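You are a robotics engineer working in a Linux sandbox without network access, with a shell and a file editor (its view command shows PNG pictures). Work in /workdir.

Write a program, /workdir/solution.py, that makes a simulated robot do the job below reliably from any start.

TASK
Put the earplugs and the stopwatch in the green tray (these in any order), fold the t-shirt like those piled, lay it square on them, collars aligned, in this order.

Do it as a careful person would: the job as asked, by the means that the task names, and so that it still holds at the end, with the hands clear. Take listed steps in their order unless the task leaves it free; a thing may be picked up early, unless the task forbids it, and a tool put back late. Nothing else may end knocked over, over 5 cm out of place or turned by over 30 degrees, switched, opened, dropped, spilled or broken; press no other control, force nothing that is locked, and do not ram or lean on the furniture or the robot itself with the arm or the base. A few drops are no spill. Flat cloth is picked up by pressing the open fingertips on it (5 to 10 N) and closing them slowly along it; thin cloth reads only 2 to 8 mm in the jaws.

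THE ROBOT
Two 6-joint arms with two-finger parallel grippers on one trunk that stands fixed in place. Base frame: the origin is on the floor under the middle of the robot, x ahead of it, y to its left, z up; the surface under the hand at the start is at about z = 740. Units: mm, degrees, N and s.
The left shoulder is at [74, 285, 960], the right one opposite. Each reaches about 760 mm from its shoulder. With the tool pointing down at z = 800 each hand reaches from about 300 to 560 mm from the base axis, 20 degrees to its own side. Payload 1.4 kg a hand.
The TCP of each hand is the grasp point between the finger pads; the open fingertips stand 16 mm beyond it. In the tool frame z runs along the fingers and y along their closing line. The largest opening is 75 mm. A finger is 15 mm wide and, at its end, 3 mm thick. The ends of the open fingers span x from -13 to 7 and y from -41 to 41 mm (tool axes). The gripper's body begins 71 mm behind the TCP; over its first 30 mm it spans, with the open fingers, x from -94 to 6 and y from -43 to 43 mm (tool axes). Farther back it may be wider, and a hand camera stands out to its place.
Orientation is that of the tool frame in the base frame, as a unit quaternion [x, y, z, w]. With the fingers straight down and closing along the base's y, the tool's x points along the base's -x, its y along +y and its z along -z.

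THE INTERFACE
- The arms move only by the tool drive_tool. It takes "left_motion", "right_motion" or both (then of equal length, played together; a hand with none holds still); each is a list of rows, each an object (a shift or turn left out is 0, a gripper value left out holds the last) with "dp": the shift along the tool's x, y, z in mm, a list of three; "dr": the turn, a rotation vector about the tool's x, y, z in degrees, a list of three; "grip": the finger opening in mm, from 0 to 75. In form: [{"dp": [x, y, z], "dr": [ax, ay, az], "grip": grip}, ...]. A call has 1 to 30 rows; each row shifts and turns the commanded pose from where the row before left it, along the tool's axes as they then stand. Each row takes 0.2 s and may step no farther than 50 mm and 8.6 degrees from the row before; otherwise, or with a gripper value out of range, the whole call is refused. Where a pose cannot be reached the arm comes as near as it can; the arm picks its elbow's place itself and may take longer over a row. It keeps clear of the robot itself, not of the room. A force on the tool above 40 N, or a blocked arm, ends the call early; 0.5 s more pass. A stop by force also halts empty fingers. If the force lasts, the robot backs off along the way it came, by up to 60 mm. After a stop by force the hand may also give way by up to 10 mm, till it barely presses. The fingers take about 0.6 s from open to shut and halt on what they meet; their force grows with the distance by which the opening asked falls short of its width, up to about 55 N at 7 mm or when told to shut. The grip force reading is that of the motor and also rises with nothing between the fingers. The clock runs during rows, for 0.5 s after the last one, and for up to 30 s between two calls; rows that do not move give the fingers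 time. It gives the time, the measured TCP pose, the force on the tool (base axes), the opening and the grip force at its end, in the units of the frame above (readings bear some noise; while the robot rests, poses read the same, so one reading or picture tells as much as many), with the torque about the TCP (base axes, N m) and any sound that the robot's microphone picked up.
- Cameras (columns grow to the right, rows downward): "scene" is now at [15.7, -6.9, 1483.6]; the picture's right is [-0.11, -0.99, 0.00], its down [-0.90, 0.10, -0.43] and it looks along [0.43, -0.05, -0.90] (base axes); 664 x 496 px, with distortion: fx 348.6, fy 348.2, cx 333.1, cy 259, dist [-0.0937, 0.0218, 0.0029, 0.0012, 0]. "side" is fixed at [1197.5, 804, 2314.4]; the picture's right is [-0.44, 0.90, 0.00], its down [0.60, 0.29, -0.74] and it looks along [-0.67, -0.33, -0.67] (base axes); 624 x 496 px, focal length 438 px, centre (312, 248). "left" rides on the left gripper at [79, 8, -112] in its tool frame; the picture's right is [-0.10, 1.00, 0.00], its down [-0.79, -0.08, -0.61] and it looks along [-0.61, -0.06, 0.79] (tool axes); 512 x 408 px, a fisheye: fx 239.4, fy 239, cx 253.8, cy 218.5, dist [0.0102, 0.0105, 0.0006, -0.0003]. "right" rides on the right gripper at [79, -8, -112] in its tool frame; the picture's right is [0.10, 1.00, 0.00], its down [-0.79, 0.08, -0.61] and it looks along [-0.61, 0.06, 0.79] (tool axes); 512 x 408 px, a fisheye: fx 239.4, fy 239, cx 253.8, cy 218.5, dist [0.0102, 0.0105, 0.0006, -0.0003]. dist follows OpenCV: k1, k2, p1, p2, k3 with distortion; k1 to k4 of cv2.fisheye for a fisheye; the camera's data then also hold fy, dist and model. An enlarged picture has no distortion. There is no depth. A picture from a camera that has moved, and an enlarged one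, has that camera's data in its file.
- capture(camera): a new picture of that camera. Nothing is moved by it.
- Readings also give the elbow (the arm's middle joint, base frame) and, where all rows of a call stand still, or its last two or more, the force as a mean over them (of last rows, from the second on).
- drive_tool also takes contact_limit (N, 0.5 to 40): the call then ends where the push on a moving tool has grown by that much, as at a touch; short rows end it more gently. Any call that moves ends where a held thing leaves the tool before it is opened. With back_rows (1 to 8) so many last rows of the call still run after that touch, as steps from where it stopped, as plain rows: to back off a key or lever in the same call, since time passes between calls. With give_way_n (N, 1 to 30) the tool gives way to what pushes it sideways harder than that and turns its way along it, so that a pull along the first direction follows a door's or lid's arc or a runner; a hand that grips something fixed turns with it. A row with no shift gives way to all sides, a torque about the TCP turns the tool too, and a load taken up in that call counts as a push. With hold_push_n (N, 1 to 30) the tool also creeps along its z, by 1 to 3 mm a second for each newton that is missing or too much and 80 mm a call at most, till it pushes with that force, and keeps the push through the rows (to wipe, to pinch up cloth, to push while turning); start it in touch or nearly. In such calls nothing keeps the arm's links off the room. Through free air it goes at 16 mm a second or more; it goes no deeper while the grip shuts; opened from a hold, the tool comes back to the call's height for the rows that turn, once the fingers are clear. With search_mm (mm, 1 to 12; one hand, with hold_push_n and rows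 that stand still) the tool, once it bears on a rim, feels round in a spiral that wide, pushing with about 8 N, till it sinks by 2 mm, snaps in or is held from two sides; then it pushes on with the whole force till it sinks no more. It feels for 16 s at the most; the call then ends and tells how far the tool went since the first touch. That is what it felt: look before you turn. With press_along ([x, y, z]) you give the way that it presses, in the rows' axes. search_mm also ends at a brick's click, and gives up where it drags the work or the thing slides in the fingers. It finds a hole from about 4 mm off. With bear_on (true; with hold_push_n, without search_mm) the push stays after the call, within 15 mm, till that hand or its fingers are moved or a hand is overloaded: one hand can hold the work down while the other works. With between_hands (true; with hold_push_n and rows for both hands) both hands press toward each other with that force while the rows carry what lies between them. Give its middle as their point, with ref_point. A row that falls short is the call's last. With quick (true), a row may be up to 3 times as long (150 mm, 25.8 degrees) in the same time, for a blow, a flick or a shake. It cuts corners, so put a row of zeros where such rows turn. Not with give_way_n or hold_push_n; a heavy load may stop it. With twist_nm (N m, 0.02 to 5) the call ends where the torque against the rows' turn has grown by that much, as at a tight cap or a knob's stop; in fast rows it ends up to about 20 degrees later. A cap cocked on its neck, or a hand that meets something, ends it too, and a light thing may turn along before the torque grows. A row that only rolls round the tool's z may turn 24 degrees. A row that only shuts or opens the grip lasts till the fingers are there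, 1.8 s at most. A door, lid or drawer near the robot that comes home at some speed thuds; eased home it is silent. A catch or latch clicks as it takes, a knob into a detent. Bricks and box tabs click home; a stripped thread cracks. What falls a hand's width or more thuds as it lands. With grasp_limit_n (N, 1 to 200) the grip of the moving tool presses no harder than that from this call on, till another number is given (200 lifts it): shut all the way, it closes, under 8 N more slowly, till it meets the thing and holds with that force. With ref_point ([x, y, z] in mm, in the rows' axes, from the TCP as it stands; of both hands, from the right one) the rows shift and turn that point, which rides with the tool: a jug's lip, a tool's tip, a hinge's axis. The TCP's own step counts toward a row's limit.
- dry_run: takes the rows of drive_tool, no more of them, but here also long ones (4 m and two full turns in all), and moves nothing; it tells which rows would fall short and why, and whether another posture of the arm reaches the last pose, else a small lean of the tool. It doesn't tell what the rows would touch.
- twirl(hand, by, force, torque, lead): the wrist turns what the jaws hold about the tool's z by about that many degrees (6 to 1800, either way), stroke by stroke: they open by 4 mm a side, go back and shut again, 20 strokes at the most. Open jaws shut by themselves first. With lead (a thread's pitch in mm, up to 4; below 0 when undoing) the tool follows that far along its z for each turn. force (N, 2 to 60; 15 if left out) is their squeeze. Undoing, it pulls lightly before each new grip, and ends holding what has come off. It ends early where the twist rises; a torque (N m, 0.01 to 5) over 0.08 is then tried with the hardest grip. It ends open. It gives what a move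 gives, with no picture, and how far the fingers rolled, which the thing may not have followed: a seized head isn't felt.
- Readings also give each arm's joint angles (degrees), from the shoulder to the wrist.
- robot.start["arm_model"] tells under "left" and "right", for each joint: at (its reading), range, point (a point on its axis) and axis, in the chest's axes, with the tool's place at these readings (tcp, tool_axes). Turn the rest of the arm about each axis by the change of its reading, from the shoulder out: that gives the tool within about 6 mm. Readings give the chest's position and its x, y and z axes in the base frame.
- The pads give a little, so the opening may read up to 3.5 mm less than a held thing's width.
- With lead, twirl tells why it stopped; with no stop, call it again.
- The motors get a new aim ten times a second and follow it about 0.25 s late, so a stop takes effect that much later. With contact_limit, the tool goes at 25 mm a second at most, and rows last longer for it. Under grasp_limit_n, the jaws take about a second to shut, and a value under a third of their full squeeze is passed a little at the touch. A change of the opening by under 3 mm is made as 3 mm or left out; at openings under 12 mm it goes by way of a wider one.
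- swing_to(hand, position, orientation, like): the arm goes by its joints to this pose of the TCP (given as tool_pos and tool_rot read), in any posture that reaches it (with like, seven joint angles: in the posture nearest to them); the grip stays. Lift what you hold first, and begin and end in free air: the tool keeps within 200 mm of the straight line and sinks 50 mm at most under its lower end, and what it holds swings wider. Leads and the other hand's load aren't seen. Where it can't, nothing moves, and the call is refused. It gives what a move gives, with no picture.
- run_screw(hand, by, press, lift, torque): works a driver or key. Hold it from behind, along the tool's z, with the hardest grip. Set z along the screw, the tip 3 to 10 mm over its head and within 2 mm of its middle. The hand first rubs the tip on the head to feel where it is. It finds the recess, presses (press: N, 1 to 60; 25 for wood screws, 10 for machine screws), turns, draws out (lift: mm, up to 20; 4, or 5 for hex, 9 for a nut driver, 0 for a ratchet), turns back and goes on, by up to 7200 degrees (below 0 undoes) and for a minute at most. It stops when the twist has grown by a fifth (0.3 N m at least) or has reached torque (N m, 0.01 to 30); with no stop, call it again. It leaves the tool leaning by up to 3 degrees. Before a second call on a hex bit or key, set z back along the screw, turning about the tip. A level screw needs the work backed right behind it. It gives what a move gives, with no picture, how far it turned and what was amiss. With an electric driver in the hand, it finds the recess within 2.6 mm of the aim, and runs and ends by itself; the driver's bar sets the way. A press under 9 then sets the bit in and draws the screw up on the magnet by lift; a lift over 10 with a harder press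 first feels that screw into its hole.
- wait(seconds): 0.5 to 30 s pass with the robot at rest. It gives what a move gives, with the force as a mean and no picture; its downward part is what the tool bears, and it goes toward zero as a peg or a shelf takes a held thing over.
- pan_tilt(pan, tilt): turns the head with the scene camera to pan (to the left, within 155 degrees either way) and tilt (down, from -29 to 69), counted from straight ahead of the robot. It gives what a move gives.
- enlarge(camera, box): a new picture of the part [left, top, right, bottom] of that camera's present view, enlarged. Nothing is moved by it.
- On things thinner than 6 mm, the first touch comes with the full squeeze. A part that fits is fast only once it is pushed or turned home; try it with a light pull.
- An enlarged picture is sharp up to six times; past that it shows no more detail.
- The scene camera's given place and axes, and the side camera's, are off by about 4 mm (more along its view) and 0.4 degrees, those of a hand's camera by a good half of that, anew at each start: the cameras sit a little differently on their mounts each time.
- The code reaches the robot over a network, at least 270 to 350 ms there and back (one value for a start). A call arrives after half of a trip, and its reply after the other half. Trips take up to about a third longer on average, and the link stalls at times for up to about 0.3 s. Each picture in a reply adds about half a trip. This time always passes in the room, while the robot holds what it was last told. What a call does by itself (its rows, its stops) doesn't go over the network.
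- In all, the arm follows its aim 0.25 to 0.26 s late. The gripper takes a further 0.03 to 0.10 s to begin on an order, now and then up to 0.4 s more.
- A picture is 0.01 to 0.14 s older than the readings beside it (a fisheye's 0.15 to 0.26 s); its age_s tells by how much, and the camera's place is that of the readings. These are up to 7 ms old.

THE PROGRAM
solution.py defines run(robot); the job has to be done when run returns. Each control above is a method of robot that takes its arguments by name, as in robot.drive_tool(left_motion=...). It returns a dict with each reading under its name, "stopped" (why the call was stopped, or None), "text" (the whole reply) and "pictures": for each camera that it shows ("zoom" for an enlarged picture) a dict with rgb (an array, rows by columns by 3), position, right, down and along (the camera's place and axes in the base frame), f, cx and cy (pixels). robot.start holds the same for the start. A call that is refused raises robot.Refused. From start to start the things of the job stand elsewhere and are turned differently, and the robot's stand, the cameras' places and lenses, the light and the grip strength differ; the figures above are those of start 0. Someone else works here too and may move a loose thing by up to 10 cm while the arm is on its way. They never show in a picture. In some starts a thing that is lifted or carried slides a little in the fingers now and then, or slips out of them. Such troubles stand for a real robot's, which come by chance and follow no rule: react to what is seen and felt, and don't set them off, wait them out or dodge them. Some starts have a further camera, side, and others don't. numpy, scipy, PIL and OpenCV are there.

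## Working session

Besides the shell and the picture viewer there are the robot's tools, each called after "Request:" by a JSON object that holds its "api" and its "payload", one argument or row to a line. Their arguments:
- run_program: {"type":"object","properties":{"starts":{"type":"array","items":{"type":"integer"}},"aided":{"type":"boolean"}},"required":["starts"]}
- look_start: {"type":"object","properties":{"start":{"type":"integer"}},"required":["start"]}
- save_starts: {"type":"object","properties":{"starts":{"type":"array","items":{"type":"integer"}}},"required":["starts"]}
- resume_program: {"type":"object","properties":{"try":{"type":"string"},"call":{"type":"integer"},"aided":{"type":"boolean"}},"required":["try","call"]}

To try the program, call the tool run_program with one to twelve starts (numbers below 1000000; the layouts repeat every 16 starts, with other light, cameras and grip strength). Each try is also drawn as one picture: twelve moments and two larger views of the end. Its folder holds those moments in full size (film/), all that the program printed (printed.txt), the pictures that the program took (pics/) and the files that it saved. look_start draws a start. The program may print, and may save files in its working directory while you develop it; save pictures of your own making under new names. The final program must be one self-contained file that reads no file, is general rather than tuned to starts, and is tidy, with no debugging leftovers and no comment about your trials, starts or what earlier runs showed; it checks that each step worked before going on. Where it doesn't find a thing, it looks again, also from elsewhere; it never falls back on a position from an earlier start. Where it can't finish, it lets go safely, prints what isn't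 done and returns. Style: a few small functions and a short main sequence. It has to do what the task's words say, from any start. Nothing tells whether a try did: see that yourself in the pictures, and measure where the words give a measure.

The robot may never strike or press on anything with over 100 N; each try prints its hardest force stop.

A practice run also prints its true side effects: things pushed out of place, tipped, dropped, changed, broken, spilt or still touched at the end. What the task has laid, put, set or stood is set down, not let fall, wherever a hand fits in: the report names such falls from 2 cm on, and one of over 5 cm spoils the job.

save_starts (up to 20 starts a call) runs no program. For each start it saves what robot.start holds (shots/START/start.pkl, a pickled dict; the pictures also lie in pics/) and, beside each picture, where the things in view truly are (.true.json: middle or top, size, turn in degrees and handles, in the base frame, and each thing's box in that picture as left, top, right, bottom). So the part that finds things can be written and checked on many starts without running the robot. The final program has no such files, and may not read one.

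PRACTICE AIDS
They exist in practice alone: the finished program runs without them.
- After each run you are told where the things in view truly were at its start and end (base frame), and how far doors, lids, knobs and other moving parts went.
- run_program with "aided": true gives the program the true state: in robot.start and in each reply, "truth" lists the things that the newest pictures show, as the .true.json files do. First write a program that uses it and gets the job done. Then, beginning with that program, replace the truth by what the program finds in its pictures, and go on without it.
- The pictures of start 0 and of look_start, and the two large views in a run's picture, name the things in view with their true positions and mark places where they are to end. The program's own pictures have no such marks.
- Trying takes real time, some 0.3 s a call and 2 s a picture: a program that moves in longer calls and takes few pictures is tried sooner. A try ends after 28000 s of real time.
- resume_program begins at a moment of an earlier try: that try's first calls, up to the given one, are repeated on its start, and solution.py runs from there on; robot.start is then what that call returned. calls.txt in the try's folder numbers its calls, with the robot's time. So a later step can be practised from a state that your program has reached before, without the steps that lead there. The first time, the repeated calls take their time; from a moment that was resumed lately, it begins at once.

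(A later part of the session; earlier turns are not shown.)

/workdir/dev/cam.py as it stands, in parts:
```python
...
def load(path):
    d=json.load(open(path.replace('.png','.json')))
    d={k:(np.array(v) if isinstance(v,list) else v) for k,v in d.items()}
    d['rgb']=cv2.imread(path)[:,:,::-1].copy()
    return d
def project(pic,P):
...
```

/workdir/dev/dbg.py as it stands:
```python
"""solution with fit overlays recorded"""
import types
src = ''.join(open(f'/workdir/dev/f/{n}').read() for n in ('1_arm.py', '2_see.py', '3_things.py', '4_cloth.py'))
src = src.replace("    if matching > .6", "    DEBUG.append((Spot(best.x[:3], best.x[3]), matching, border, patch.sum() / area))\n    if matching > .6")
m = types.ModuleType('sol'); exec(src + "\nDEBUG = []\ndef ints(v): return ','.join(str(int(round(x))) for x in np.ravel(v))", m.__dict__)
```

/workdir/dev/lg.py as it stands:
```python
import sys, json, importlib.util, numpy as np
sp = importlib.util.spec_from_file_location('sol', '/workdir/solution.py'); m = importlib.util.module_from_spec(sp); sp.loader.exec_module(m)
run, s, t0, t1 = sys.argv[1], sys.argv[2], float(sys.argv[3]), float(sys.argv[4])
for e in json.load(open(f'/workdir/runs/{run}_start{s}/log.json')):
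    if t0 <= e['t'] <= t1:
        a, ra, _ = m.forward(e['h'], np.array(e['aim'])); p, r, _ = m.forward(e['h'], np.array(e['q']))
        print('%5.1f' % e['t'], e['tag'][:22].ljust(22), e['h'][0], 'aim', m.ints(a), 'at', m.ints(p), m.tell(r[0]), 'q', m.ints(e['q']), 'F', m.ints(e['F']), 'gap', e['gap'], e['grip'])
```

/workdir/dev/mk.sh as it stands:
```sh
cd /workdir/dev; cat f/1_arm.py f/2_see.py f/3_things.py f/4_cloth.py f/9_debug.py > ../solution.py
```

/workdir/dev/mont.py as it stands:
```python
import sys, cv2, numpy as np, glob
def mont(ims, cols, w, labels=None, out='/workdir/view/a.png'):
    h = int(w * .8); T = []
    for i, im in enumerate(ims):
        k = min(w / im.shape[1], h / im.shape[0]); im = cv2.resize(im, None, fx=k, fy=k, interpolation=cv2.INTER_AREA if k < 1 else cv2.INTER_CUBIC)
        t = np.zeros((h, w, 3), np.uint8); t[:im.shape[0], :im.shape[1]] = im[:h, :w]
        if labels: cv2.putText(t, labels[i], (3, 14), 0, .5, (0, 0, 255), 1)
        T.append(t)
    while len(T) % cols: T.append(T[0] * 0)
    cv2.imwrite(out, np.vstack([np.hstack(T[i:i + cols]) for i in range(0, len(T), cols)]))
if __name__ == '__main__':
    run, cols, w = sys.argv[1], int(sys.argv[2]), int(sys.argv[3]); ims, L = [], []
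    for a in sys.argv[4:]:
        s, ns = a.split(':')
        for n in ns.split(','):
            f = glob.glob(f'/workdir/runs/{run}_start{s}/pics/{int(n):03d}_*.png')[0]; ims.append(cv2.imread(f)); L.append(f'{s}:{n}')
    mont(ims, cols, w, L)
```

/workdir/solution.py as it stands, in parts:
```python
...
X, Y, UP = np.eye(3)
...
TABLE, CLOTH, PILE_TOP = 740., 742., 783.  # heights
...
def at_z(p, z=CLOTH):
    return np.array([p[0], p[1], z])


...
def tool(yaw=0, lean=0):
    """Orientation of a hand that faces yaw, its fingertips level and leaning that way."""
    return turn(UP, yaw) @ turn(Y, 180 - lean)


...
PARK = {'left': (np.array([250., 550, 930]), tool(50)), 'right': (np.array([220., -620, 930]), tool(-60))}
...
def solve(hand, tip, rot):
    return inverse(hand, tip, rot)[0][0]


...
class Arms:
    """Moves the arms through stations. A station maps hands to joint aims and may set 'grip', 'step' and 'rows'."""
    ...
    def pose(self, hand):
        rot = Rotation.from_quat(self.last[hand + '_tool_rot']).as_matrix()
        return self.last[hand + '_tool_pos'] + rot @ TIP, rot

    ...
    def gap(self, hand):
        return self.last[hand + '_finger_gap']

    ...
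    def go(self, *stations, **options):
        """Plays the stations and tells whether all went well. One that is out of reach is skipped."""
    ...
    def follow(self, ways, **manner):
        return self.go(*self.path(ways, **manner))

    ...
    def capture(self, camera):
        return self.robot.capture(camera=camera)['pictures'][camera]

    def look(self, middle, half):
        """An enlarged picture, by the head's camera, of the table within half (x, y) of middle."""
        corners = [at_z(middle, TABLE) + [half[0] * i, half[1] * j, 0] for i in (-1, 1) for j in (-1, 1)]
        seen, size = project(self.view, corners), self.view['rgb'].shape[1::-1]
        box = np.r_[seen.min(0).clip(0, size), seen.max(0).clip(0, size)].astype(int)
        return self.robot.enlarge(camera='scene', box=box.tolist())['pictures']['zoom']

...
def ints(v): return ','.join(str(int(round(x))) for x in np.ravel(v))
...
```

Request:
{"api": "run_program", "payload": {
  "starts": [48,49,50,51,52,53,54,55,56,57,58,59]
}}

```text
start 48: the program ran to its end; ended at 351 s after 165 calls; force stops 0; side effects: none; picture: runs/023_start48/film.png
truly, at the start (base frame, mm): earplugs middle [576.0, -532.0, 762.0], turned -110.0 degrees; odds tray top [505.0, 320.0, 744.0], turned 0.0 degrees; stopwatch middle [500.0, -392.0, 750.0], turned 13.0 degrees; blue t-shirt middle [444.0, -70.0, 742.0], its own corners (two of the hem, then the upper outer ends) [[191.0, -261.0, 742.0], [178.0, 103.0, 742.0], [561.0, 209.0, 743.0], [580.0, -340.0, 743.0]], the middle of its top edge [668.0, -62.0, 742.0], 100% lying open; folded blue t-shirt middle [303.0, -453.0, 771.0], turned -89.0 degrees; folded blue t-shirt middle [312.0, -460.0, 750.0], turned -91.0 degrees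; green tray middle [505.0, 320.0, 757.0], turned 0.0 degrees
truly, at the end (base frame, mm): earplugs middle [459.0, 316.0, 766.0], turned 30.0 degrees; odds tray top [505.0, 320.0, 744.0], turned 0.0 degrees; stopwatch middle [537.0, 310.0, 754.0], turned -86.0 degrees; blue t-shirt middle [304.0, -450.0, 796.0], its own corners (two of the hem, then the upper outer ends) [[396.0, -347.0, 786.0], [409.0, -499.0, 787.0], [347.0, -408.0, 805.0], [301.0, -438.0, 798.0]], the middle of its top edge [418.0, -449.0, 790.0], 26% lying open; folded blue t-shirt middle [304.0, -446.0, 771.0], turned -85.0 degrees; folded blue t-shirt middle [317.0, -450.0, 750.0], turned -88.0 degrees; green tray middle [505.0, 320.0, 757.0], turned 0.0 degrees; plug-on coil middle [162.0, -1010.0, 753.0], turned -90.0 degrees
pile 304,-463,1,206 see 1,0,-2/-77 see -2,0,-1/-78 | r stop 499,-398 -64,8>0,8 gap 49.8 off 1,0,-2 put 251,148,740 off -3,-1,4 F 9
see -1,-8,4/64 see -1,4,1/63 | l stop 256,126 -72,18>0,18 gap 50.0 off -3,0,-3 put 540,318,748 off -4,-1,-1 F 9
see 1,-5,0 see -1,1,2 | r earp 576,-538 0,28>0,28 gap 47.5 off -2,-1,-5 put 250,148,740 off -1,5,8 F 12
see -3,-9,0 see -1,0,-1 | l earp 257,130 -4,0>0,0 gap 47.7 off -1,0,0 put 463,317,744 off -2,1,-4 F 7
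sleeve 3.6 sleeve 4.0 strip 197 collar 3.4 4.6 
packet 437,-112,-177,236,219 _round 6.5 
packet 348,-59,-20,232,220 pile 304,-463,1,206  8.4 7.4 
packet 308,-464,6,234,211

start 49: the program ran to its end; ended at 351 s after 166 calls; force stops 0; side effects: none; picture: runs/023_start49/film.png
truly, at the start (base frame, mm): earplugs middle [564.0, -327.0, 762.0], turned 26.0 degrees; odds tray top [505.0, 470.0, 744.0], turned 0.0 degrees; stopwatch middle [549.0, -232.0, 750.0], turned 89.0 degrees; blue t-shirt middle [444.0, 80.0, 742.0], its own corners (two of the hem, then the upper outer ends) [[191.0, -111.0, 742.0], [178.0, 253.0, 742.0], [561.0, 359.0, 743.0], [580.0, -190.0, 743.0]], the middle of its top edge [668.0, 88.0, 742.0], 100% lying open; folded blue t-shirt middle [321.0, -303.0, 771.0], turned -97.0 degrees; folded blue t-shirt middle [329.0, -318.0, 750.0], turned -99.0 degrees; green tray middle [505.0, 470.0, 757.0], turned 0.0 degrees
truly, at the end (base frame, mm): earplugs middle [459.0, 469.0, 766.0], turned 146.0 degrees; odds tray top [505.0, 470.0, 744.0], turned 0.0 degrees; stopwatch middle [535.0, 470.0, 754.0], turned 88.0 degrees; blue t-shirt middle [321.0, -300.0, 795.0], its own corners (two of the hem, then the upper outer ends) [[431.0, -250.0, 788.0], [402.0, -396.0, 787.0], [378.0, -273.0, 798.0], [367.0, -322.0, 786.0]], the middle of its top edge [437.0, -300.0, 790.0], 27% lying open; green tray middle [505.0, 470.0, 757.0], turned 0.0 degrees; plug-on coil middle [162.0, -860.0, 753.0], turned -90.0 degrees; folded blue t-shirt middle [321.0, -303.0, 771.0], turned -96.0 degrees; plug-on coil middle [162.0, -915.0, 753.0], turned -82.0 degrees; folded blue t-shirt middle [330.0, -317.0, 750.0],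 turned -99.0 degrees; plug-on coil middle [162.0, -973.0, 753.0], turned -96.0 degrees
pile 323,-302,-6,199 see 1,-4,0 see -1,-2,-1 | r earp 565,-321 -48,44>0,44 gap 48.7 off 0,-1,0 put 250,305,740 off 2,8,10 F 7
see 5,1,-1 see -3,1,-1 | l earp 259,310 0,-2>-24,-2 gap 47.9 off -3,1,-2 put 464,476,741 off 2,1,1 F 7
see 2,-3,-3/-3 see -1,-2,2/-2 | r stop 549,-226 -8,32>0,40 gap 49.8 off 0,0,-1 put 251,305,740 off 2,7,10 F 8
see 6,6,-1/73 see -5,0,0/74 | l stop 259,304 72,14>-20,14 gap 50.2 off 0,0,-1 put 545,479,749 off -3,0,-3 F 6
sleeve 4.0 sleeve 4.0 strip 190 collar 3.1 3.8 
packet 401,105,180,240,225 _round 4.6 
packet 356,137,-7,231,226 pile 323,-302,-6,199 NOREG  7.1 9.4 
packet 331,-299,-7,235,198

start 50: the program ran to its end; ended at 344 s after 166 calls; force stops 0; side effects: none; picture: runs/023_start50/film.png
truly, at the start (base frame, mm): earplugs middle [679.0, -493.0, 762.0], turned -138.0 degrees; odds tray top [505.0, 320.0, 744.0], turned 0.0 degrees; stopwatch middle [545.0, -482.0, 750.0], turned -63.0 degrees; blue t-shirt middle [444.0, -70.0, 742.0], its own corners (two of the hem, then the upper outer ends) [[191.0, -261.0, 742.0], [178.0, 103.0, 742.0], [561.0, 209.0, 743.0], [580.0, -340.0, 743.0]], the middle of its top edge [668.0, -62.0, 742.0], 100% lying open; folded blue t-shirt middle [316.0, -426.0, 771.0], turned -98.0 degrees; folded blue t-shirt middle [325.0, -442.0, 750.0], turned -101.0 degrees; green tray middle [505.0, 320.0, 757.0], turned 0.0 degrees
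truly, at the end (base frame, mm): earplugs middle [463.0, 319.0, 766.0], turned -3.0 degrees; odds tray top [505.0, 320.0, 744.0], turned 0.0 degrees; stopwatch middle [533.0, 324.0, 754.0], turned 92.0 degrees; blue t-shirt middle [306.0, -421.0, 796.0], its own corners (two of the hem, then the upper outer ends) [[390.0, -356.0, 788.0], [409.0, -501.0, 788.0], [348.0, -393.0, 800.0], [311.0, -410.0, 792.0]], the middle of its top edge [429.0, -437.0, 783.0], 27% lying open; folded blue t-shirt middle [317.0, -425.0, 771.0], turned -98.0 degrees; folded blue t-shirt middle [325.0, -441.0, 750.0], turned -101.0 degrees; green tray middle [505.0, 320.0, 757.0], turned 0.0 degrees
pile 306,-430,-8,201 see 18,-8,-3/26 see -4,-1,3/27 | r stop 533,-482 48,20>0,20 gap 49.4 off 0,0,-2 put 243,151,740 off 1,-1,3 F 8
see 2,8,-6/69 see 3,-1,0/69 | l stop 246,141 -72,22>0,22 gap 49.4 off -12,-3,-1 put 538,323,741 off -5,1,-5 F 6
see 16,-7,4 see -3,0,0 | r earp 666,-493 0,48>8,42 gap 48.5 off 0,-1,-1 put 242,149,740 off 3,7,5 F 8
see 5,12,1 see 1,0,1 | l earp 246,149 -4,-2>-4,-2 gap 47.5 off 2,0,-1 put 459,319,743 off -1,-1,1 F 9
sleeve 2.9 sleeve 2.9 strip 195 collar 2.9 3.6 
packet 398,-94,-179,245,210 _round 6.7 
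packet 323,-87,-27,225,211 pile 306,-430,-8,201  9.1 7.4 
packet 306,-434,-4,227,203

start 51: the program ran to its end; ended at 399 s after 189 calls; force stops 0; side effects: none; picture: runs/023_start51/film.png
truly, at the start (base frame, mm): earplugs middle [624.0, -451.0, 762.0], turned -145.0 degrees; odds tray top [505.0, 470.0, 744.0], turned 0.0 degrees; stopwatch middle [536.0, -267.0, 750.0], turned 127.0 degrees; blue t-shirt middle [444.0, 80.0, 742.0], its own corners (two of the hem, then the upper outer ends) [[191.0, -111.0, 742.0], [178.0, 253.0, 742.0], [561.0, 359.0, 743.0], [580.0, -190.0, 743.0]], the middle of its top edge [668.0, 88.0, 742.0], 100% lying open; folded blue t-shirt middle [308.0, -247.0, 771.0], turned -92.0 degrees; folded blue t-shirt middle [317.0, -258.0, 750.0], turned -95.0 degrees; green tray middle [505.0, 470.0, 757.0], turned 0.0 degrees; plug-on coil middle [162.0, -860.0, 753.0], turned -90.0 degrees
truly, at the end (base frame, mm): earplugs middle [466.0, 465.0, 766.0], turned -59.0 degrees; odds tray top [505.0, 470.0, 744.0], turned 0.0 degrees; stopwatch middle [548.0, 468.0, 754.0], turned 87.0 degrees; blue t-shirt middle [310.0, -250.0, 795.0], its own corners (two of the hem, then the upper outer ends) [[409.0, -185.0, 795.0], [380.0, -314.0, 801.0], [346.0, -203.0, 807.0], [314.0, -244.0, 787.0]], the middle of its top edge [426.0, -241.0, 786.0], 26% lying open; plug-on coil middle [162.0, -860.0, 753.0], turned -90.0 degrees; green tray middle [505.0, 470.0, 757.0], turned 0.0 degrees; plug-on coil middle [162.0, -915.0, 753.0], turned -82.0 degrees; plug-on coil middle [162.0, -973.0, 753.0], turned -96.0 degrees; folded blue t-shirt middle [309.0, -246.0, 771.0], turned -92.0 degrees; folded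 blue t-shirt middle [317.0, -256.0, 750.0], turned -94.0 degrees
pile 307,-248,-1,199 see 8,-5,-2/40 see -1,-1,1/39 | r stop 533,-263 36,32>0,40 gap 49.6 off 1,3,0 put 248,304,740 off 2,4,5 F 6
see 13,-5,-2/74 see -5,3,-2/74 | l stop 249,302 72,14>-20,14 gap 50.2 off 6,-4,1 put 548,477,746 off 1,2,-4 F 5
see 4,-11,1 see 0,0,0 | r earp 620,-447 0,44>0,44 gap 48.6 off -1,0,2 put 248,304,740 off 3,9,7 F 7
see 4,-6,1 see -2,0,-2 | l earp 249,306 0,-2>-24,-2 gap 48.3 off 2,2,0 put 469,475,741 off -2,1,2 F 8
sleeve 3.8 [l0.0] [l0.0] corner 3.8 sleeve 2.6 strip 188 NOREG collar 3.2 4.2 
packet 390,80,180,236,202 _round 4.8 
packet 346,119,0,227,204 pile 307,-248,-1,199  7.0 8.6 
packet 311,-249,0,232,202

start 52: the program ran to its end; ended at 351 s after 168 calls; force stops 0; side effects: none; picture: runs/023_start52/film.png
truly, at the start (base frame, mm): earplugs middle [573.0, -492.0, 762.0], turned 88.0 degrees; odds tray top [505.0, 370.0, 744.0], turned 0.0 degrees; stopwatch middle [549.0, -407.0, 750.0], turned 6.0 degrees; blue t-shirt middle [444.0, -20.0, 742.0], its own corners (two of the hem, then the upper outer ends) [[191.0, -211.0, 742.0], [178.0, 153.0, 742.0], [561.0, 259.0, 743.0], [580.0, -290.0, 743.0]], the middle of its top edge [668.0, -12.0, 742.0], 100% lying open; folded blue t-shirt middle [306.0, -377.0, 771.0], turned -85.0 degrees; folded blue t-shirt middle [320.0, -381.0, 750.0], turned -87.0 degrees
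truly, at the end (base frame, mm): earplugs middle [466.0, 368.0, 766.0], turned -156.0 degrees; odds tray top [505.0, 370.0, 744.0], turned 0.0 degrees; stopwatch middle [538.0, 368.0, 754.0], turned 90.0 degrees; blue t-shirt middle [300.0, -388.0, 795.0], its own corners (two of the hem, then the upper outer ends) [[403.0, -305.0, 787.0], [408.0, -468.0, 787.0], [320.0, -377.0, 789.0], [275.0, -372.0, 792.0]], the middle of its top edge [414.0, -393.0, 789.0], 27% lying open; folded blue t-shirt middle [306.0, -377.0, 771.0], turned -85.0 degrees; folded blue t-shirt middle [320.0, -380.0, 750.0], turned -87.0 degrees; green tray middle [505.0, 370.0, 757.0], turned 0.0 degrees; plug-on coil middle [162.0, -960.0, 753.0], turned -90.0 degrees; plug-on coil middle [162.0, -1015.0, 753.0], turned -82.0 degrees
pile 309,-388,5,204 see -9,12,-2 see 2,1,-2 | r earp 576,-501 0,22>0,22 gap 48.5 off 1,-1,0 put 256,199,740 off 3,6,3 F 6
see -11,2,-1 see -1,1,1 | l earp 256,216 0,-2>-8,-2 gap 47.9 off -1,0,-1 put 463,370,742 off 0,-1,1 F 9
see -8,8,-14/-84 see 3,0,1/-83 | r stop 551,-415 -72,20>0,20 gap 50.0 off -2,-1,5 put 256,199,740 off -1,-3,-7 F 5
see -6,0,-5/69 see 0,2,1/68 | l stop 249,198 96,10>-8,10 gap 49.6 off 4,-1,1 put 540,371,742 off -1,0,-1 F 6
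sleeve 3.4 sleeve 4.0 strip 190 collar 3.6 1.7 end r 1.7 
packet 429,-30,-179,237,209 NOREG _round 3.4 
packet 347,-29,-21,230,208 pile 309,-388,5,204  8.4 9.7 
packet 310,-397,4,228,219

start 53: the program ran to its end; ended at 359 s after 175 calls; force stops 0; side effects: none; picture: runs/023_start53/film.png
truly, at the start (base frame, mm): earplugs middle [577.0, -360.0, 762.0], turned -34.0 degrees; odds tray top [555.0, 370.0, 744.0], turned 0.0 degrees; stopwatch middle [571.0, -466.0, 750.0], turned -107.0 degrees; blue t-shirt middle [494.0, -20.0, 742.0], its own corners (two of the hem, then the upper outer ends) [[241.0, -211.0, 742.0], [228.0, 153.0, 742.0], [611.0, 259.0, 743.0], [630.0, -290.0, 743.0]], the middle of its top edge [718.0, -12.0, 742.0], 100% lying open; folded blue t-shirt middle [360.0, -378.0, 771.0], turned -95.0 degrees; folded blue t-shirt middle [369.0, -391.0, 750.0], turned -98.0 degrees
truly, at the end (base frame, mm): earplugs middle [521.0, 365.0, 766.0], turned 61.0 degrees; odds tray top [555.0, 370.0, 744.0], turned 0.0 degrees; stopwatch middle [584.0, 367.0, 754.0], turned -90.0 degrees; blue t-shirt middle [358.0, -375.0, 797.0], its own corners (two of the hem, then the upper outer ends) [[439.0, -309.0, 787.0], [435.0, -472.0, 792.0], [402.0, -324.0, 814.0], [393.0, -380.0, 795.0]], the middle of its top edge [483.0, -404.0, 783.0], 26% lying open; folded blue t-shirt middle [360.0, -377.0, 771.0], turned -95.0 degrees; folded blue t-shirt middle [369.0, -390.0, 750.0], turned -97.0 degrees; plug-on coil middle [212.0, -960.0, 753.0], turned -90.0 degrees; green tray middle [555.0, 370.0, 757.0], turned 0.0 degrees; plug-on coil middle [212.0, -1015.0, 753.0], turned -82.0 degrees
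pile 352,-382,-5,204 see 12,-6,-5 see -1,1,1 | r earp 568,-360 0,26>0,26 gap 47.8 off -1,-2,-1 put 295,208,740 off 0,3,4 F 9
see -5,10,1 see 4,-1,1 | l earp 284,202 0,4>-8,4 gap 48.2 off 2,0,0 put 510,367,744 off -1,0,3 F 10
see 12,-8,-6/-14 see -1,3,1/-14 | r stop 562,-466 4,26>0,26 gap 50.0 off 4,-1,3 put 295,208,740 off 1,4,3 F 6
see 2,9,-9/64 see 7,-3,-1/64 | l stop 285,203 84,18>-8,18 gap 50.8 off -2,1,2 put 586,369,738 off -2,0,-3 F 7
near 3.0 2.8 sleeve 3.5 sleeve 3.0 strip 191 collar 3.0 2.8 
packet 392,-34,-173,258,210 _round 6.8 
packet 328,-17,-15,244,209 pile 352,-382,-5,204  8.5 8.8 
packet 355,-384,-5,234,205

start 54: the program ran to its end; ended at 442 s after 225 calls; force stops 3, the hardest at 47 N; side effects: lab tee is still touched; picture: runs/023_start54/film.png
truly, at the start (base frame, mm): earplugs middle [702.0, -249.0, 762.0], turned -159.0 degrees; odds tray top [505.0, 470.0, 744.0], turned 0.0 degrees; stopwatch middle [543.0, -313.0, 750.0], turned -127.0 degrees; blue t-shirt middle [444.0, 80.0, 742.0], its own corners (two of the hem, then the upper outer ends) [[191.0, -111.0, 742.0], [178.0, 253.0, 742.0], [561.0, 359.0, 743.0], [580.0, -190.0, 743.0]], the middle of its top edge [668.0, 88.0, 742.0], 100% lying open; folded blue t-shirt middle [312.0, -266.0, 771.0], turned -88.0 degrees; folded blue t-shirt middle [322.0, -273.0, 750.0], turned -90.0 degrees; green tray middle [505.0, 470.0, 757.0], turned 0.0 degrees
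truly, at the end (base frame, mm): earplugs middle [463.0, 464.0, 766.0], turned -93.0 degrees; odds tray top [505.0, 468.0, 744.0], turned 0.0 degrees; stopwatch middle [537.0, 467.0, 754.0], turned -94.0 degrees; blue t-shirt middle [270.0, -228.0, 790.0], its own corners (two of the hem, then the upper outer ends) [[455.0, -181.0, 769.0], [454.0, -309.0, 783.0], [259.0, -172.0, 796.0], [182.0, -206.0, 775.0]], the middle of its top edge [237.0, -166.0, 742.0], 32% lying open; plug-on coil middle [162.0, -860.0, 753.0], turned -90.0 degrees; green tray middle [505.0, 468.0, 757.0], turned 0.0 degrees; plug-on coil middle [162.0, -915.0, 753.0], turned -82.0 degrees; folded blue t-shirt middle [312.0, -266.0, 771.0], turned -88.0 degrees; plug-on coil middle [162.0, -973.0, 753.0], turned -96.0 degrees; folded blue t-shirt middle [322.0, -273.0, 750.0], turned -90.0 degrees
pile 309,-276,3,203 see 3,-1,-11/-35 see 5,1,1/-34 | r stop 539,-318 -32,32>4,40 gap 49.6 off -1,0,1 put 242,301,740 off -1,5,3 F 7
see 6,7,-8/77 see 1,4,-1/78 STOP take<move stopped in row 1 (left hand): the force on the tool passed its limit at 40 N (the readings  | | l stop 229,293 76,12>-20,12 gap 69.9 off -3,-1,3 put 544,471,744 off -3,-1,-8 F 6
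see 6,7,-8/78 see 1,4,0/77 STOP settle<take None reach | STOP settle<take None reach | | l stop 229,294 None gap 72.9 see 6,7,-9/77 see 1,4,1/78 STOP settle<take None reach | STOP settle<take stopped in row 3 (left hand): the force on the tool passed its limit at 47 N (the readings  | | l stop 229,293 76,12>-20,12 gap 49.6 off -8,0,3 put 544,471,744 off -3,-1,-8 F 6
see 5,-1,-4 see 1,2,-1 | r earp 698,-254 0,46>4,42 gap 48.5 off 0,2,0 put 241,301,740 off 2,7,3 F 3
see 4,5,3 see 0,1,-1 | l earp 234,308 0,-2>-24,-2 gap 47.4 off -1,0,-4 put 463,465,741 off -1,0,3 F 8
sleeve 4.4 sleeve 3.3 strip 198 STOP close_on<pinch stopped in row 7 (right hand): the arm was blocked; the commanded pose is now the measured  | collar 3.0 1.1 STOP fold_collar<fold_shirt stopped in row 4 (right hand): the held thing left the tool; the commanded pose is now the  | end r 0.0 
packet 345,105,-137,282,216 _round 8.9 
packet 341,29,-19,286,215 pile 309,-276,3,203 [l5.2 r5.2] [l6.7 r4.4] STOP close_on<pinch stopped in row 10 (right hand): the force on the tool passed its limit at 40 N (the readin  | [r4.4] [r4.1]  6.3 4.1 
packet 312,-242,-3,266,247 Stopped: the shirt does not lie square on the pile. Not done: lay it square on the pile.

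start 55: the program ran to its end; ended at 177 s after 95 calls; force stops 0; side effects: lab tee on the floor; picture: runs/023_start55/film.png
truly, at the start (base frame, mm): earplugs middle [561.0, -399.0, 762.0], turned 136.0 degrees; odds tray top [505.0, 370.0, 744.0], turned 0.0 degrees; stopwatch middle [697.0, -322.0, 750.0], turned 90.0 degrees; blue t-shirt middle [444.0, -20.0, 742.0], its own corners (two of the hem, then the upper outer ends) [[191.0, -211.0, 742.0], [178.0, 153.0, 742.0], [561.0, 259.0, 743.0], [580.0, -290.0, 743.0]], the middle of its top edge [668.0, -12.0, 742.0], 100% lying open; folded blue t-shirt middle [303.0, -379.0, 771.0], turned -80.0 degrees; folded blue t-shirt middle [316.0, -377.0, 750.0], turned -82.0 degrees; green tray middle [505.0, 370.0, 757.0], turned 0.0 degrees
truly, at the end (base frame, mm): earplugs middle [465.0, 369.0, 766.0], turned -114.0 degrees; odds tray top [505.0, 370.0, 744.0], turned 0.0 degrees; stopwatch middle [265.0, 197.0, 750.0], turned 160.0 degrees; blue t-shirt middle [95.0, 76.0, 124.0], its own corners (two of the hem, then the upper outer ends) [[117.0, -157.0, 54.0], [150.0, -19.0, 102.0], [110.0, 267.0, 1.0], [74.0, 90.0, 226.0]], the middle of its top edge [11.0, 164.0, 48.0], 24% lying open; folded blue t-shirt middle [303.0, -379.0, 771.0], turned -80.0 degrees; folded blue t-shirt middle [316.0, -377.0, 750.0], turned -82.0 degrees; green tray middle [505.0, 370.0, 757.0], turned 0.0 degrees
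pile 299,-384,10,204 see 16,-1,-1 see -4,-2,1 | r earp 556,-401 0,20>0,20 gap 47.7 off -1,0,-3 put 248,202,740 off -1,-2,1 F 12
see 1,4,1 see 1,1,-1 | l earp 257,178 0,-2>-12,-2 gap 47.7 off 0,0,-1 put 464,371,740 off 0,0,2 F 10
see 14,3,10/1 see -5,-2,-1/0 | r stop 691,-324 4,46>0,46 gap 49.6 off 0,-1,-2 put 248,202,740 off 3,12,15 F 11
Stopped: cannot find the t-shirt. Not done: put the earplugs and the stopwatch in the tray; fold the t-shirt; lay it square on the pile.

start 56: the program ran to its end; ended at 363 s after 175 calls; force stops 0; side effects: none; picture: runs/023_start56/film.png
truly, at the start (base frame, mm): earplugs middle [699.0, -217.0, 762.0], turned 91.0 degrees; odds tray top [505.0, 470.0, 744.0], turned 0.0 degrees; stopwatch middle [505.0, -251.0, 750.0], turned -76.0 degrees; blue t-shirt middle [444.0, 80.0, 742.0], its own corners (two of the hem, then the upper outer ends) [[191.0, -111.0, 742.0], [178.0, 253.0, 742.0], [561.0, 359.0, 743.0], [580.0, -190.0, 743.0]], the middle of its top edge [668.0, 88.0, 742.0], 100% lying open; folded blue t-shirt middle [291.0, -253.0, 771.0], turned -85.0 degrees; folded blue t-shirt middle [305.0, -256.0, 750.0], turned -87.0 degrees; plug-on coil middle [162.0, -860.0, 753.0], turned -90.0 degrees
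truly, at the end (base frame, mm): earplugs middle [465.0, 466.0, 766.0], turned 155.0 degrees; odds tray top [505.0, 464.0, 744.0], turned 0.0 degrees; stopwatch middle [533.0, 464.0, 754.0], turned -94.0 degrees; blue t-shirt middle [289.0, -261.0, 797.0], its own corners (two of the hem, then the upper outer ends) [[402.0, -207.0, 783.0], [398.0, -331.0, 788.0], [309.0, -210.0, 807.0], [280.0, -234.0, 799.0]], the middle of its top edge [398.0, -259.0, 791.0], 25% lying open; plug-on coil middle [162.0, -860.0, 753.0], turned -90.0 degrees; green tray middle [505.0, 464.0, 757.0], turned 0.0 degrees; plug-on coil middle [162.0, -915.0, 753.0], turned -82.0 degrees; folded blue t-shirt middle [292.0, -254.0, 771.0], turned -85.0 degrees; folded blue t-shirt middle [306.0, -257.0, 750.0], turned -88.0 degrees; plug-on coil middle [162.0, -973.0, 753.0], turned -96.0 degrees
pile 292,-260,6,203 see 12,-47,-2/8 see 5,-15,1/8 see -2,-4,1/8 | r stop 505,-254 12,32>0,40 gap 49.8 off 1,1,2 put 251,305,740 off 0,5,8 F 6
see 4,2,-8/79 see 1,1,1/78 | l stop 262,295 80,14>-20,14 gap 49.6 off -6,0,1 put 539,469,741 off -4,-3,-5 F 8
see 9,10,1 see -4,2,2 | r earp 701,-219 0,50>0,50 gap 48.6 off 0,0,-1 put 251,305,740 off 3,8,8 F 6
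see -4,0,2 see 0,0,0 | l earp 262,296 0,-2>-24,-2 gap 47.7 off -2,0,-2 put 463,465,742 off -3,-1,3 F 10
sleeve 4.0 sleeve 2.7 strip 192 [l2.9 r0.0] collar 2.9 3.0 
packet 424,78,180,240,219 _round 3.6 
packet 329,108,-4,230,218 pile 292,-260,6,203  6.7 8.7 
packet 293,-268,6,222,213

start 57: the program ran to its end; ended at 192 s after 99 calls; force stops 1, the hardest at 54 N; side effects: lab tee on the floor; picture: runs/023_start57/film.png
truly, at the start (base frame, mm): earplugs middle [708.0, -242.0, 762.0], turned -101.0 degrees; odds tray top [505.0, 470.0, 744.0], turned 0.0 degrees; stopwatch middle [533.0, -452.0, 750.0], turned 119.0 degrees; blue t-shirt middle [444.0, 80.0, 742.0], its own corners (two of the hem, then the upper outer ends) [[191.0, -111.0, 742.0], [178.0, 253.0, 742.0], [561.0, 359.0, 743.0], [580.0, -190.0, 743.0]], the middle of its top edge [668.0, 88.0, 742.0], 100% lying open; folded blue t-shirt middle [307.0, -261.0, 771.0], turned -84.0 degrees; folded blue t-shirt middle [321.0, -264.0, 750.0], turned -87.0 degrees; green tray middle [505.0, 470.0, 757.0], turned 0.0 degrees
truly, at the end (base frame, mm): earplugs middle [269.0, 300.0, 762.0], turned -34.0 degrees; odds tray top [505.0, 470.0, 744.0], turned 0.0 degrees; stopwatch middle [530.0, 474.0, 754.0], turned 89.0 degrees; blue t-shirt middle [66.0, 258.0, 33.0], its own corners (two of the hem, then the upper outer ends) [[153.0, 148.0, 99.0], [177.0, 78.0, 48.0], [166.0, 401.0, 4.0], [-159.0, 284.0, 1.0]], the middle of its top edge [27.0, 440.0, 15.0], 50% lying open; plug-on coil middle [162.0, -860.0, 753.0], turned -90.0 degrees; green tray middle [505.0, 470.0, 757.0], turned 0.0 degrees; plug-on coil middle [162.0, -915.0, 753.0], turned -82.0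 degrees; folded blue t-shirt middle [307.0, -261.0, 771.0], turned -84.0 degrees; folded blue t-shirt middle [321.0, -264.0, 750.0], turned -87.0 degrees; plug-on coil middle [162.0, -973.0, 753.0], turned -96.0 degrees
pile 312,-264,6,202 see -2,-8,6/28 see -2,-2,-1/27 | r stop 537,-451 48,44>0,44 gap 49.6 off 0,-1,-1 put 255,307,740 off 4,6,12 F 8
see -17,-7,-17/74 see 9,6,-2/72 STOP settle<take stopped in row 3 (left hand): the force on the tool passed its limit at 54 N (the readings  | | l stop 273,304 72,16>-20,16 gap 50.3 off -2,-1,10 put 541,465,738 off -4,-1,-10 F 3
see 0,0,9 see -2,1,0 | r earp 713,-241 0,50>0,50 gap 48.0 off 0,0,-5 put 255,307,740 off 2,9,10 F 6
Stopped: cannot find the t-shirt. Not done: put the earplugs and the stopwatch in the tray; fold the t-shirt; lay it square on the pile.

start 58: the program ran to its end; ended at 379 s after 177 calls; force stops 0; side effects: none; picture: runs/023_start58/film.png
truly, at the start (base frame, mm): earplugs middle [759.0, -222.0, 762.0], turned 80.0 degrees; odds tray top [505.0, 470.0, 744.0], turned 0.0 degrees; stopwatch middle [518.0, -434.0, 750.0], turned -42.0 degrees; blue t-shirt middle [444.0, 80.0, 742.0], its own corners (two of the hem, then the upper outer ends) [[191.0, -111.0, 742.0], [178.0, 253.0, 742.0], [561.0, 359.0, 743.0], [580.0, -190.0, 743.0]], the middle of its top edge [668.0, 88.0, 742.0], 100% lying open; folded blue t-shirt middle [302.0, -283.0, 771.0], turned -91.0 degrees; folded blue t-shirt middle [311.0, -292.0, 750.0], turned -93.0 degrees; plug-on coil middle [162.0, -860.0, 753.0], turned -90.0 degrees; green tray middle [505.0, 470.0, 757.0], turned 0.0 degrees
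truly, at the end (base frame, mm): earplugs middle [465.0, 470.0, 766.0], turned 147.0 degrees; odds tray top [505.0, 470.0, 744.0], turned 0.0 degrees; stopwatch middle [545.0, 471.0, 754.0], turned -92.0 degrees; blue t-shirt middle [300.0, -296.0, 794.0], its own corners (two of the hem, then the upper outer ends) [[420.0, -238.0, 789.0], [405.0, -369.0, 788.0], [306.0, -250.0, 798.0], [310.0, -296.0, 786.0]], the middle of its top edge [410.0, -281.0, 788.0], 26% lying open; plug-on coil middle [162.0, -860.0, 753.0], turned -90.0 degrees; green tray middle [505.0, 470.0, 757.0], turned 0.0 degrees; plug-on coil middle [162.0, -915.0, 753.0], turned -82.0 degrees; folded blue t-shirt middle [302.0, -282.0, 771.0], turned -90.0 degrees; folded blue t-shirt middle [311.0, -290.0, 750.0], turned -93.0 degrees; plug-on coil middle [162.0, -973.0, 753.0], turned -96.0 degrees
pile 310,-289,-1,202 see -3,15,0/46 see -25,-76,-11/-48 see -4,-13,1/48 see -8,9,11/50 see 0,-3,0/49 | r stop 525,-439 76,44>0,44 gap 49.6 off -1,-1,-1 put 261,301,740 off 0,4,3 F 6
see -6,1,-3/72 see -2,1,1/73 | l stop 271,293 76,16>-20,16 gap 49.6 off 0,-1,-1 put 543,476,746 off 0,1,-1 F 6
see -5,7,-2 see -1,2,0 | r earp 771,-228 0,58>0,58 gap 48.6 off -2,1,-2 put 261,301,740 off 3,5,5 F 5
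see -10,3,-1 see -1,2,0 | l earp 271,299 0,-2>-20,-2 gap 48.0 off -2,1,-2 put 464,476,744 off 1,-1,0 F 9
sleeve 4.2 sleeve 3.4 strip 187 STOP close_on<pinch stopped in row 7 (right hand): the arm was blocked; the commanded pose is now the measured  | collar 2.9 3.8 
packet 394,90,179,233,210 _round 5.0 
packet 355,113,-9,229,214 pile 310,-289,-1,202  8.6 9.3 
packet 314,-296,3,237,211

start 59: the program ran to its end; ended at 369 s after 178 calls; force stops 0; side effects: none; picture: runs/023_start59/film.png
truly, at the start (base frame, mm): earplugs middle [555.0, -331.0, 762.0], turned -1.0 degrees; odds tray top [555.0, 470.0, 744.0], turned 0.0 degrees; stopwatch middle [561.0, -462.0, 750.0], turned 17.0 degrees; blue t-shirt middle [494.0, 80.0, 742.0], its own corners (two of the hem, then the upper outer ends) [[241.0, -111.0, 742.0], [228.0, 253.0, 742.0], [611.0, 359.0, 743.0], [630.0, -190.0, 743.0]], the middle of its top edge [718.0, 88.0, 742.0], 100% lying open; folded blue t-shirt middle [347.0, -315.0, 771.0], turned -96.0 degrees; folded blue t-shirt middle [356.0, -328.0, 750.0], turned -98.0 degrees; plug-on coil middle [212.0, -860.0, 753.0], turned -90.0 degrees; plug-on coil middle [212.0, -915.0, 753.0], turned -82.0 degrees
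truly, at the end (base frame, mm): earplugs middle [519.0, 470.0, 766.0], turned 134.0 degrees; odds tray top [555.0, 470.0, 744.0], turned 0.0 degrees; stopwatch middle [588.0, 471.0, 754.0], turned 88.0 degrees; blue t-shirt middle [343.0, -335.0, 796.0], its own corners (two of the hem, then the upper outer ends) [[439.0, -251.0, 788.0], [430.0, -426.0, 786.0], [370.0, -281.0, 801.0], [382.0, -329.0, 786.0]], the middle of its top edge [459.0, -343.0, 785.0], 26% lying open; plug-on coil middle [212.0, -860.0, 753.0], turned -90.0 degrees; plug-on coil middle [212.0, -915.0, 753.0], turned -82.0 degrees; green tray middle [555.0, 470.0, 757.0], turned 0.0 degrees; folded blue t-shirt middle [347.0, -314.0, 771.0], turned -96.0 degrees; folded blue t-shirt middle [356.0, -328.0, 750.0], turned -98.0 degrees; plug-on coil middle [212.0, -973.0, 753.0], turned -96.0 degrees
pile 344,-320,-5,202 see -3,3,-10 see 3,0,-1 | r earp 552,-333 -68,50>0,50 gap 48.2 off -1,2,-1 put 301,307,740 off 0,3,-3 F 4
see -2,-6,2 see -1,1,1 | l earp 293,324 0,8>-20,8 gap 48.4 off 0,1,-2 put 516,469,744 off -1,-1,3 F 10
see 2,-1,-19/-76 see 2,-4,4/-76 | r stop 556,-463 -56,48>0,48 gap 49.5 off -1,-2,-1 put 301,307,740 off -1,0,-4 F 4
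see 3,-1,-5/69 see -1,0,0/69 | l stop 289,314 64,26>-20,26 gap 49.5 off 4,1,0 put 591,470,744 off -1,-1,-3 F 7
near 4.0 3.1 sleeve 3.7 sleeve 2.2 strip 193 STOP close_on<pinch stopped in row 9 (right hand): the arm was blocked; the commanded pose is now the measured  | collar 3.3 3.3 
packet 417,96,180,250,213 _round 6.4 
packet 336,136,-2,234,220 pile 344,-320,-5,202  8.1 8.8 
packet 342,-334,-3,227,224
```

View /workdir/runs/023_start55/film.png

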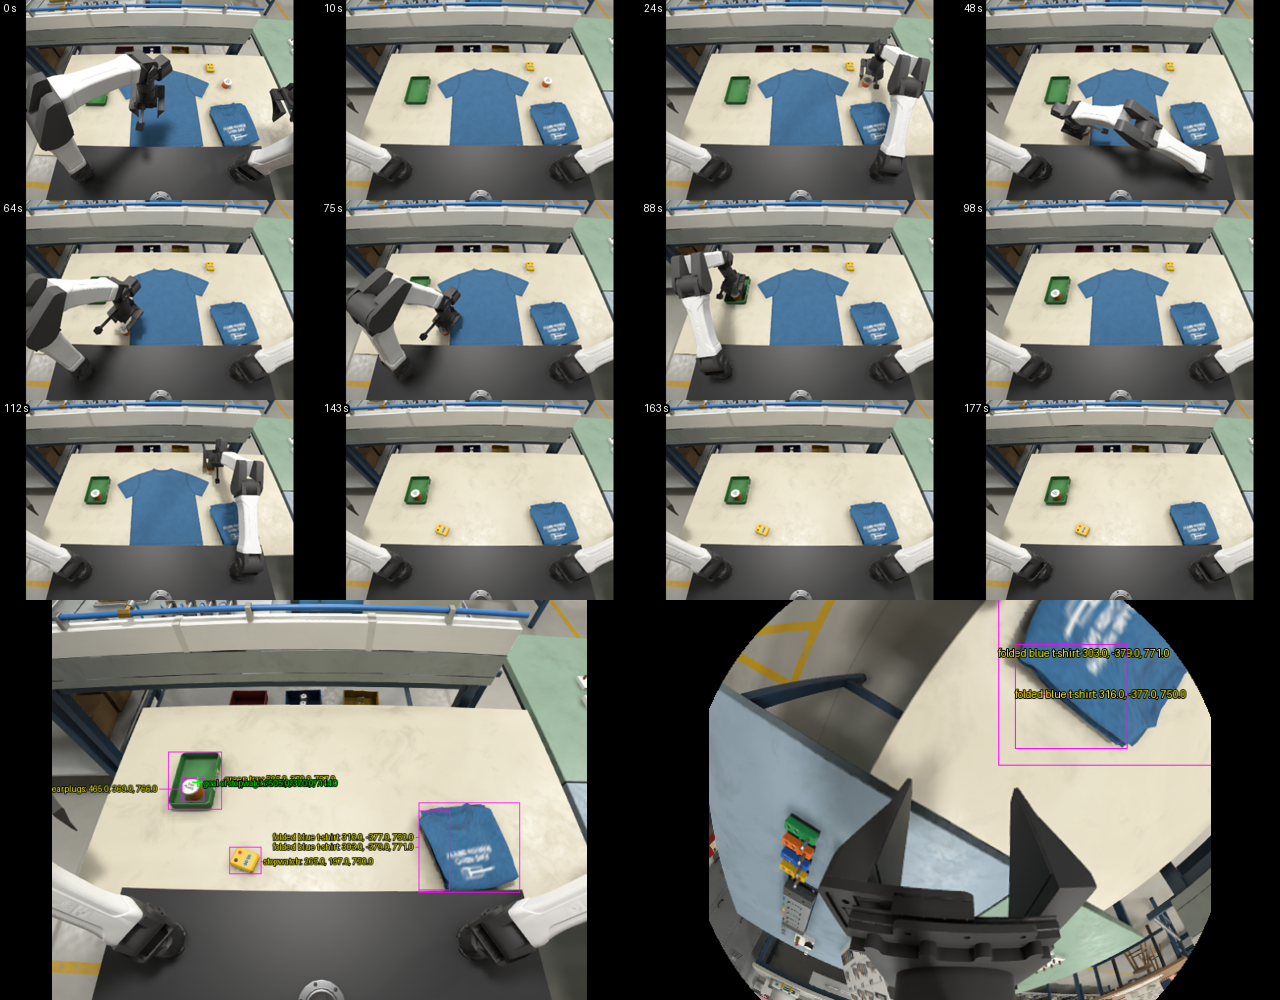

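```bash
cd /workdir/dev; python lg.py 023 55 112 150 | cut -c1-150; echo; python lg.py 023 57 125 160 | cut -c1-150
```

```text
115.1 take<move              r aim 701,-330,740 at 708,-325,761 y2 l46 t1 q -3,66,48,20,3,-3 F -1,0,3 gap 49.6 25.7
125.3 bring<move             r aim 249,212,792 at 248,205,773 y69 l45 t69 q 70,43,89,4,0,0 F 2,4,-3 gap 49.3 31.1
127.3 settle<set_down        r aim 250,203,759 at 251,207,771 y69 l46 t69 q 69,44,89,2,0,0 F -1,1,3 gap 49.3 30.8
128.6 settle<set_down        r aim 243,207,757 at 248,209,769 y70 l46 t70 q 70,44,89,1,0,0 F 0,0,2 gap 49.3 31.1
131.2 set_down<move          r aim 247,195,721 at 253,221,767 y70 l50 t71 q 69,46,89,-5,1,0 F -2,-4,11 gap 49.3 30.8
133.7 withdraw<move          r aim 253,221,771 at 253,221,769 y70 l50 t71 q 69,46,89,-4,1,0 F 0,-1,0 gap 65.3 0.0
135.8 withdraw<move          r aim 254,224,869 at 254,222,851 y70 l49 t71 q 69,35,85,10,1,0 F 0,0,-2 gap 65.3 0.0
143.7 travel<park            r aim 220,-620,930 at 219,-616,917 y-60 l2 t116 q -63,30,64,88,0,-3 F -1,0,-2 gap 65.3 0.1

127.3 take<move              r aim 718,-235,788 at 719,-239,774 y5 l50 t5 q 5,65,48,17,0,0 F 4,0,0 gap 48.0 27.3
137.2 bring<move             r aim 254,318,807 at 257,309,781 y72 l49 t71 q 72,60,57,14,-1,0 F 1,7,-2 gap 48.0 28.1
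139.1 settle<set_down        r aim 252,321,778 at 258,315,784 y72 l51 t72 q 72,60,57,12,0,0 F -1,-3,0 gap 48.0 28.4
140.6 settle<set_down        r aim 250,316,774 at 257,315,784 y72 l51 t72 q 72,60,57,13,0,0 F -2,-5,1 gap 48.0 28.0
143.1 set_down<move          r aim 250,317,742 at 259,323,775 y73 l53 t73 q 72,62,56,9,0,0 F -3,-7,6 gap 48.0 27.6
145.6 withdraw<move          r aim 259,323,779 at 262,323,778 y72 l53 t72 q 72,62,56,9,0,0 F 0,2,0 gap 63.7 0.0
147.8 withdraw<move          r aim 256,327,871 at 258,319,843 y72 l52 t72 q 72,54,55,19,0,0 F 1,0,-3 gap 63.7 0.1
156.7 travel<park            r aim 220,-620,930 at 224,-629,914 y-60 l0 t74 q -63,32,62,87,0,-3 F 2,-4,1 gap 63.7 0.1
```

```bash
cd /workdir/dev; awk '$2>110 && $2<146' /workdir/runs/023_start55/calls.txt | tr '\n' ';'; ls /workdir/runs/023_start55/pics | grep 000; cat > resume_t.py <<'E'

def run(robot):
    arms = Arms(robot); hand = 'right'; arms.view = arms.capture('scene')
    def snap():
        arms.look((260, 60), (150, 260)); arms.capture('right'); print(ints(arms.pose(hand)[0]))
    q = solve('left', np.array([420., 250, 800]), tool(-130, 55))
    snap()
    tip, rot = arms.pose(hand)
    arms.aim[hand] = np.array(LAST)
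    eased = {hand: solve(hand, tip + UP * 4, rot), 'rows': 3}
    arms.go(eased, {**eased, 'grip': np.clip(arms.gap(hand) + 16, 64, 75), 'rows': 4}, grasp_limit_n=200)
    snap()
    arms.follow({hand: [tip + UP * 25, at_z(tip, max(tip[2] + 60, TABLE + 115))]}, step=20, opening=64)
    snap()
    q0, q1 = arms.aim[hand], solve(hand, *PARK[hand])
    for s in (.15, .3, .5):
        arms.go({hand: q0 + (q1 - q0) * s}); arms.look((260, 0), (200, 400))
E
python - <<'E' >> resume_t.py
import json
print('LAST =', [e['aim'] for e in json.load(open('/workdir/runs/023_start55/log.json')) if abs(e['t']-131.2)<.1][0])
E
sh mk.sh; cat resume_t.py >> ../solution.py; tail -1 ../solution.py
```

```text
64 110.2 s drive_tool;65 111.9 s drive_tool;66 115.1 s drive_tool;67 122.4 s drive_tool;68 125.3 s drive_tool;69 127.3 s drive_tool;70 128.6 s drive_tool;71 131.2 s drive_tool;72 133.7 s drive_tool;73 135.8 s drive_tool;74 142.6 s drive_tool;75 143.7 s drive_tool;76 144.0 s enlarge;77 144.8 s enlarge;78 145.7 s enlarge;000_left.json
000_left.png
000_right.json
000_right.png
000_scene.json
000_scene.png
000_side.json
000_side.png
LAST = [69.05478815730059, 49.86917262860454, 90.6285114174349, -3.975784320067332, 0.7999050228332009, -0.800022119700418]
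```

```bash
cd /workdir/dev; sed -i "s/arms.capture('right'); print/arms.capture('right'); robot.enlarge(camera='side', box=BOX); print/" resume_t.py; python - <<'E' >> resume_t.py
from cam import load
from dbg import m
p = m.project(load('/workdir/runs/023_start55/pics/000_side.png'), [250,120,790.]).astype(int)
print('BOX =', [int(p[0]-45), int(p[1]-36), int(p[0]+45), int(p[1]+36)])
E
sh mk.sh; cat resume_t.py >> ../solution.py; tail -1 ../solution.py
```

```text
BOX = [316, 256, 406, 328]
```

Request:
{"api": "resume_program", "payload": {
  "try": "023_start55",
  "call": 71
}}

```text
start 55: the program ran to its end; ended at 148 s after 18 calls; force stops 0; side effects: lab tee on the floor; picture: runs/024_start55/film.png
truly, at the start (base frame, mm): earplugs middle [561.0, -399.0, 762.0], turned 136.0 degrees; odds tray top [505.0, 370.0, 744.0], turned 0.0 degrees; stopwatch middle [697.0, -322.0, 750.0], turned 90.0 degrees; blue t-shirt middle [444.0, -20.0, 742.0], its own corners (two of the hem, then the upper outer ends) [[191.0, -211.0, 742.0], [178.0, 153.0, 742.0], [561.0, 259.0, 743.0], [580.0, -290.0, 743.0]], the middle of its top edge [668.0, -12.0, 742.0], 100% lying open; folded blue t-shirt middle [303.0, -379.0, 771.0], turned -80.0 degrees; folded blue t-shirt middle [316.0, -377.0, 750.0], turned -82.0 degrees; green tray middle [505.0, 370.0, 757.0], turned 0.0 degrees
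truly, at the end (base frame, mm): earplugs middle [465.0, 369.0, 766.0], turned -114.0 degrees; odds tray top [505.0, 370.0, 744.0], turned 0.0 degrees; stopwatch middle [266.0, 198.0, 750.0], turned 160.0 degrees; blue t-shirt middle [95.0, 76.0, 124.0], its own corners (two of the hem, then the upper outer ends) [[117.0, -157.0, 54.0], [150.0, -19.0, 102.0], [110.0, 267.0, 1.0], [74.0, 90.0, 226.0]], the middle of its top edge [11.0, 164.0, 48.0], 24% lying open; folded blue t-shirt middle [303.0, -379.0, 771.0], turned -80.0 degrees; folded blue t-shirt middle [316.0, -377.0, 750.0], turned -82.0 degrees; green tray middle [505.0, 370.0, 757.0], turned 0.0 degrees
253,221,767
254,221,769
254,222,852
```

```bash
cd /workdir/dev; ls /workdir/runs/024_start55/pics | grep png | tr '\n' ' '; N=$(ls /workdir/runs/024_start55/pics | grep png | tail -12 | cut -c1-3 | tr '\n' ',' | sed 's/,$//'); python mont.py 024 3 460 55:$N
```

```text
092_scene.png 093_zoom.png 094_right.png 095_zoom.png 097_zoom.png 098_right.png 099_zoom.png 102_zoom.png 103_right.png 104_zoom.png 106_zoom.png 108_zoom.png 111_zoom.png 
```

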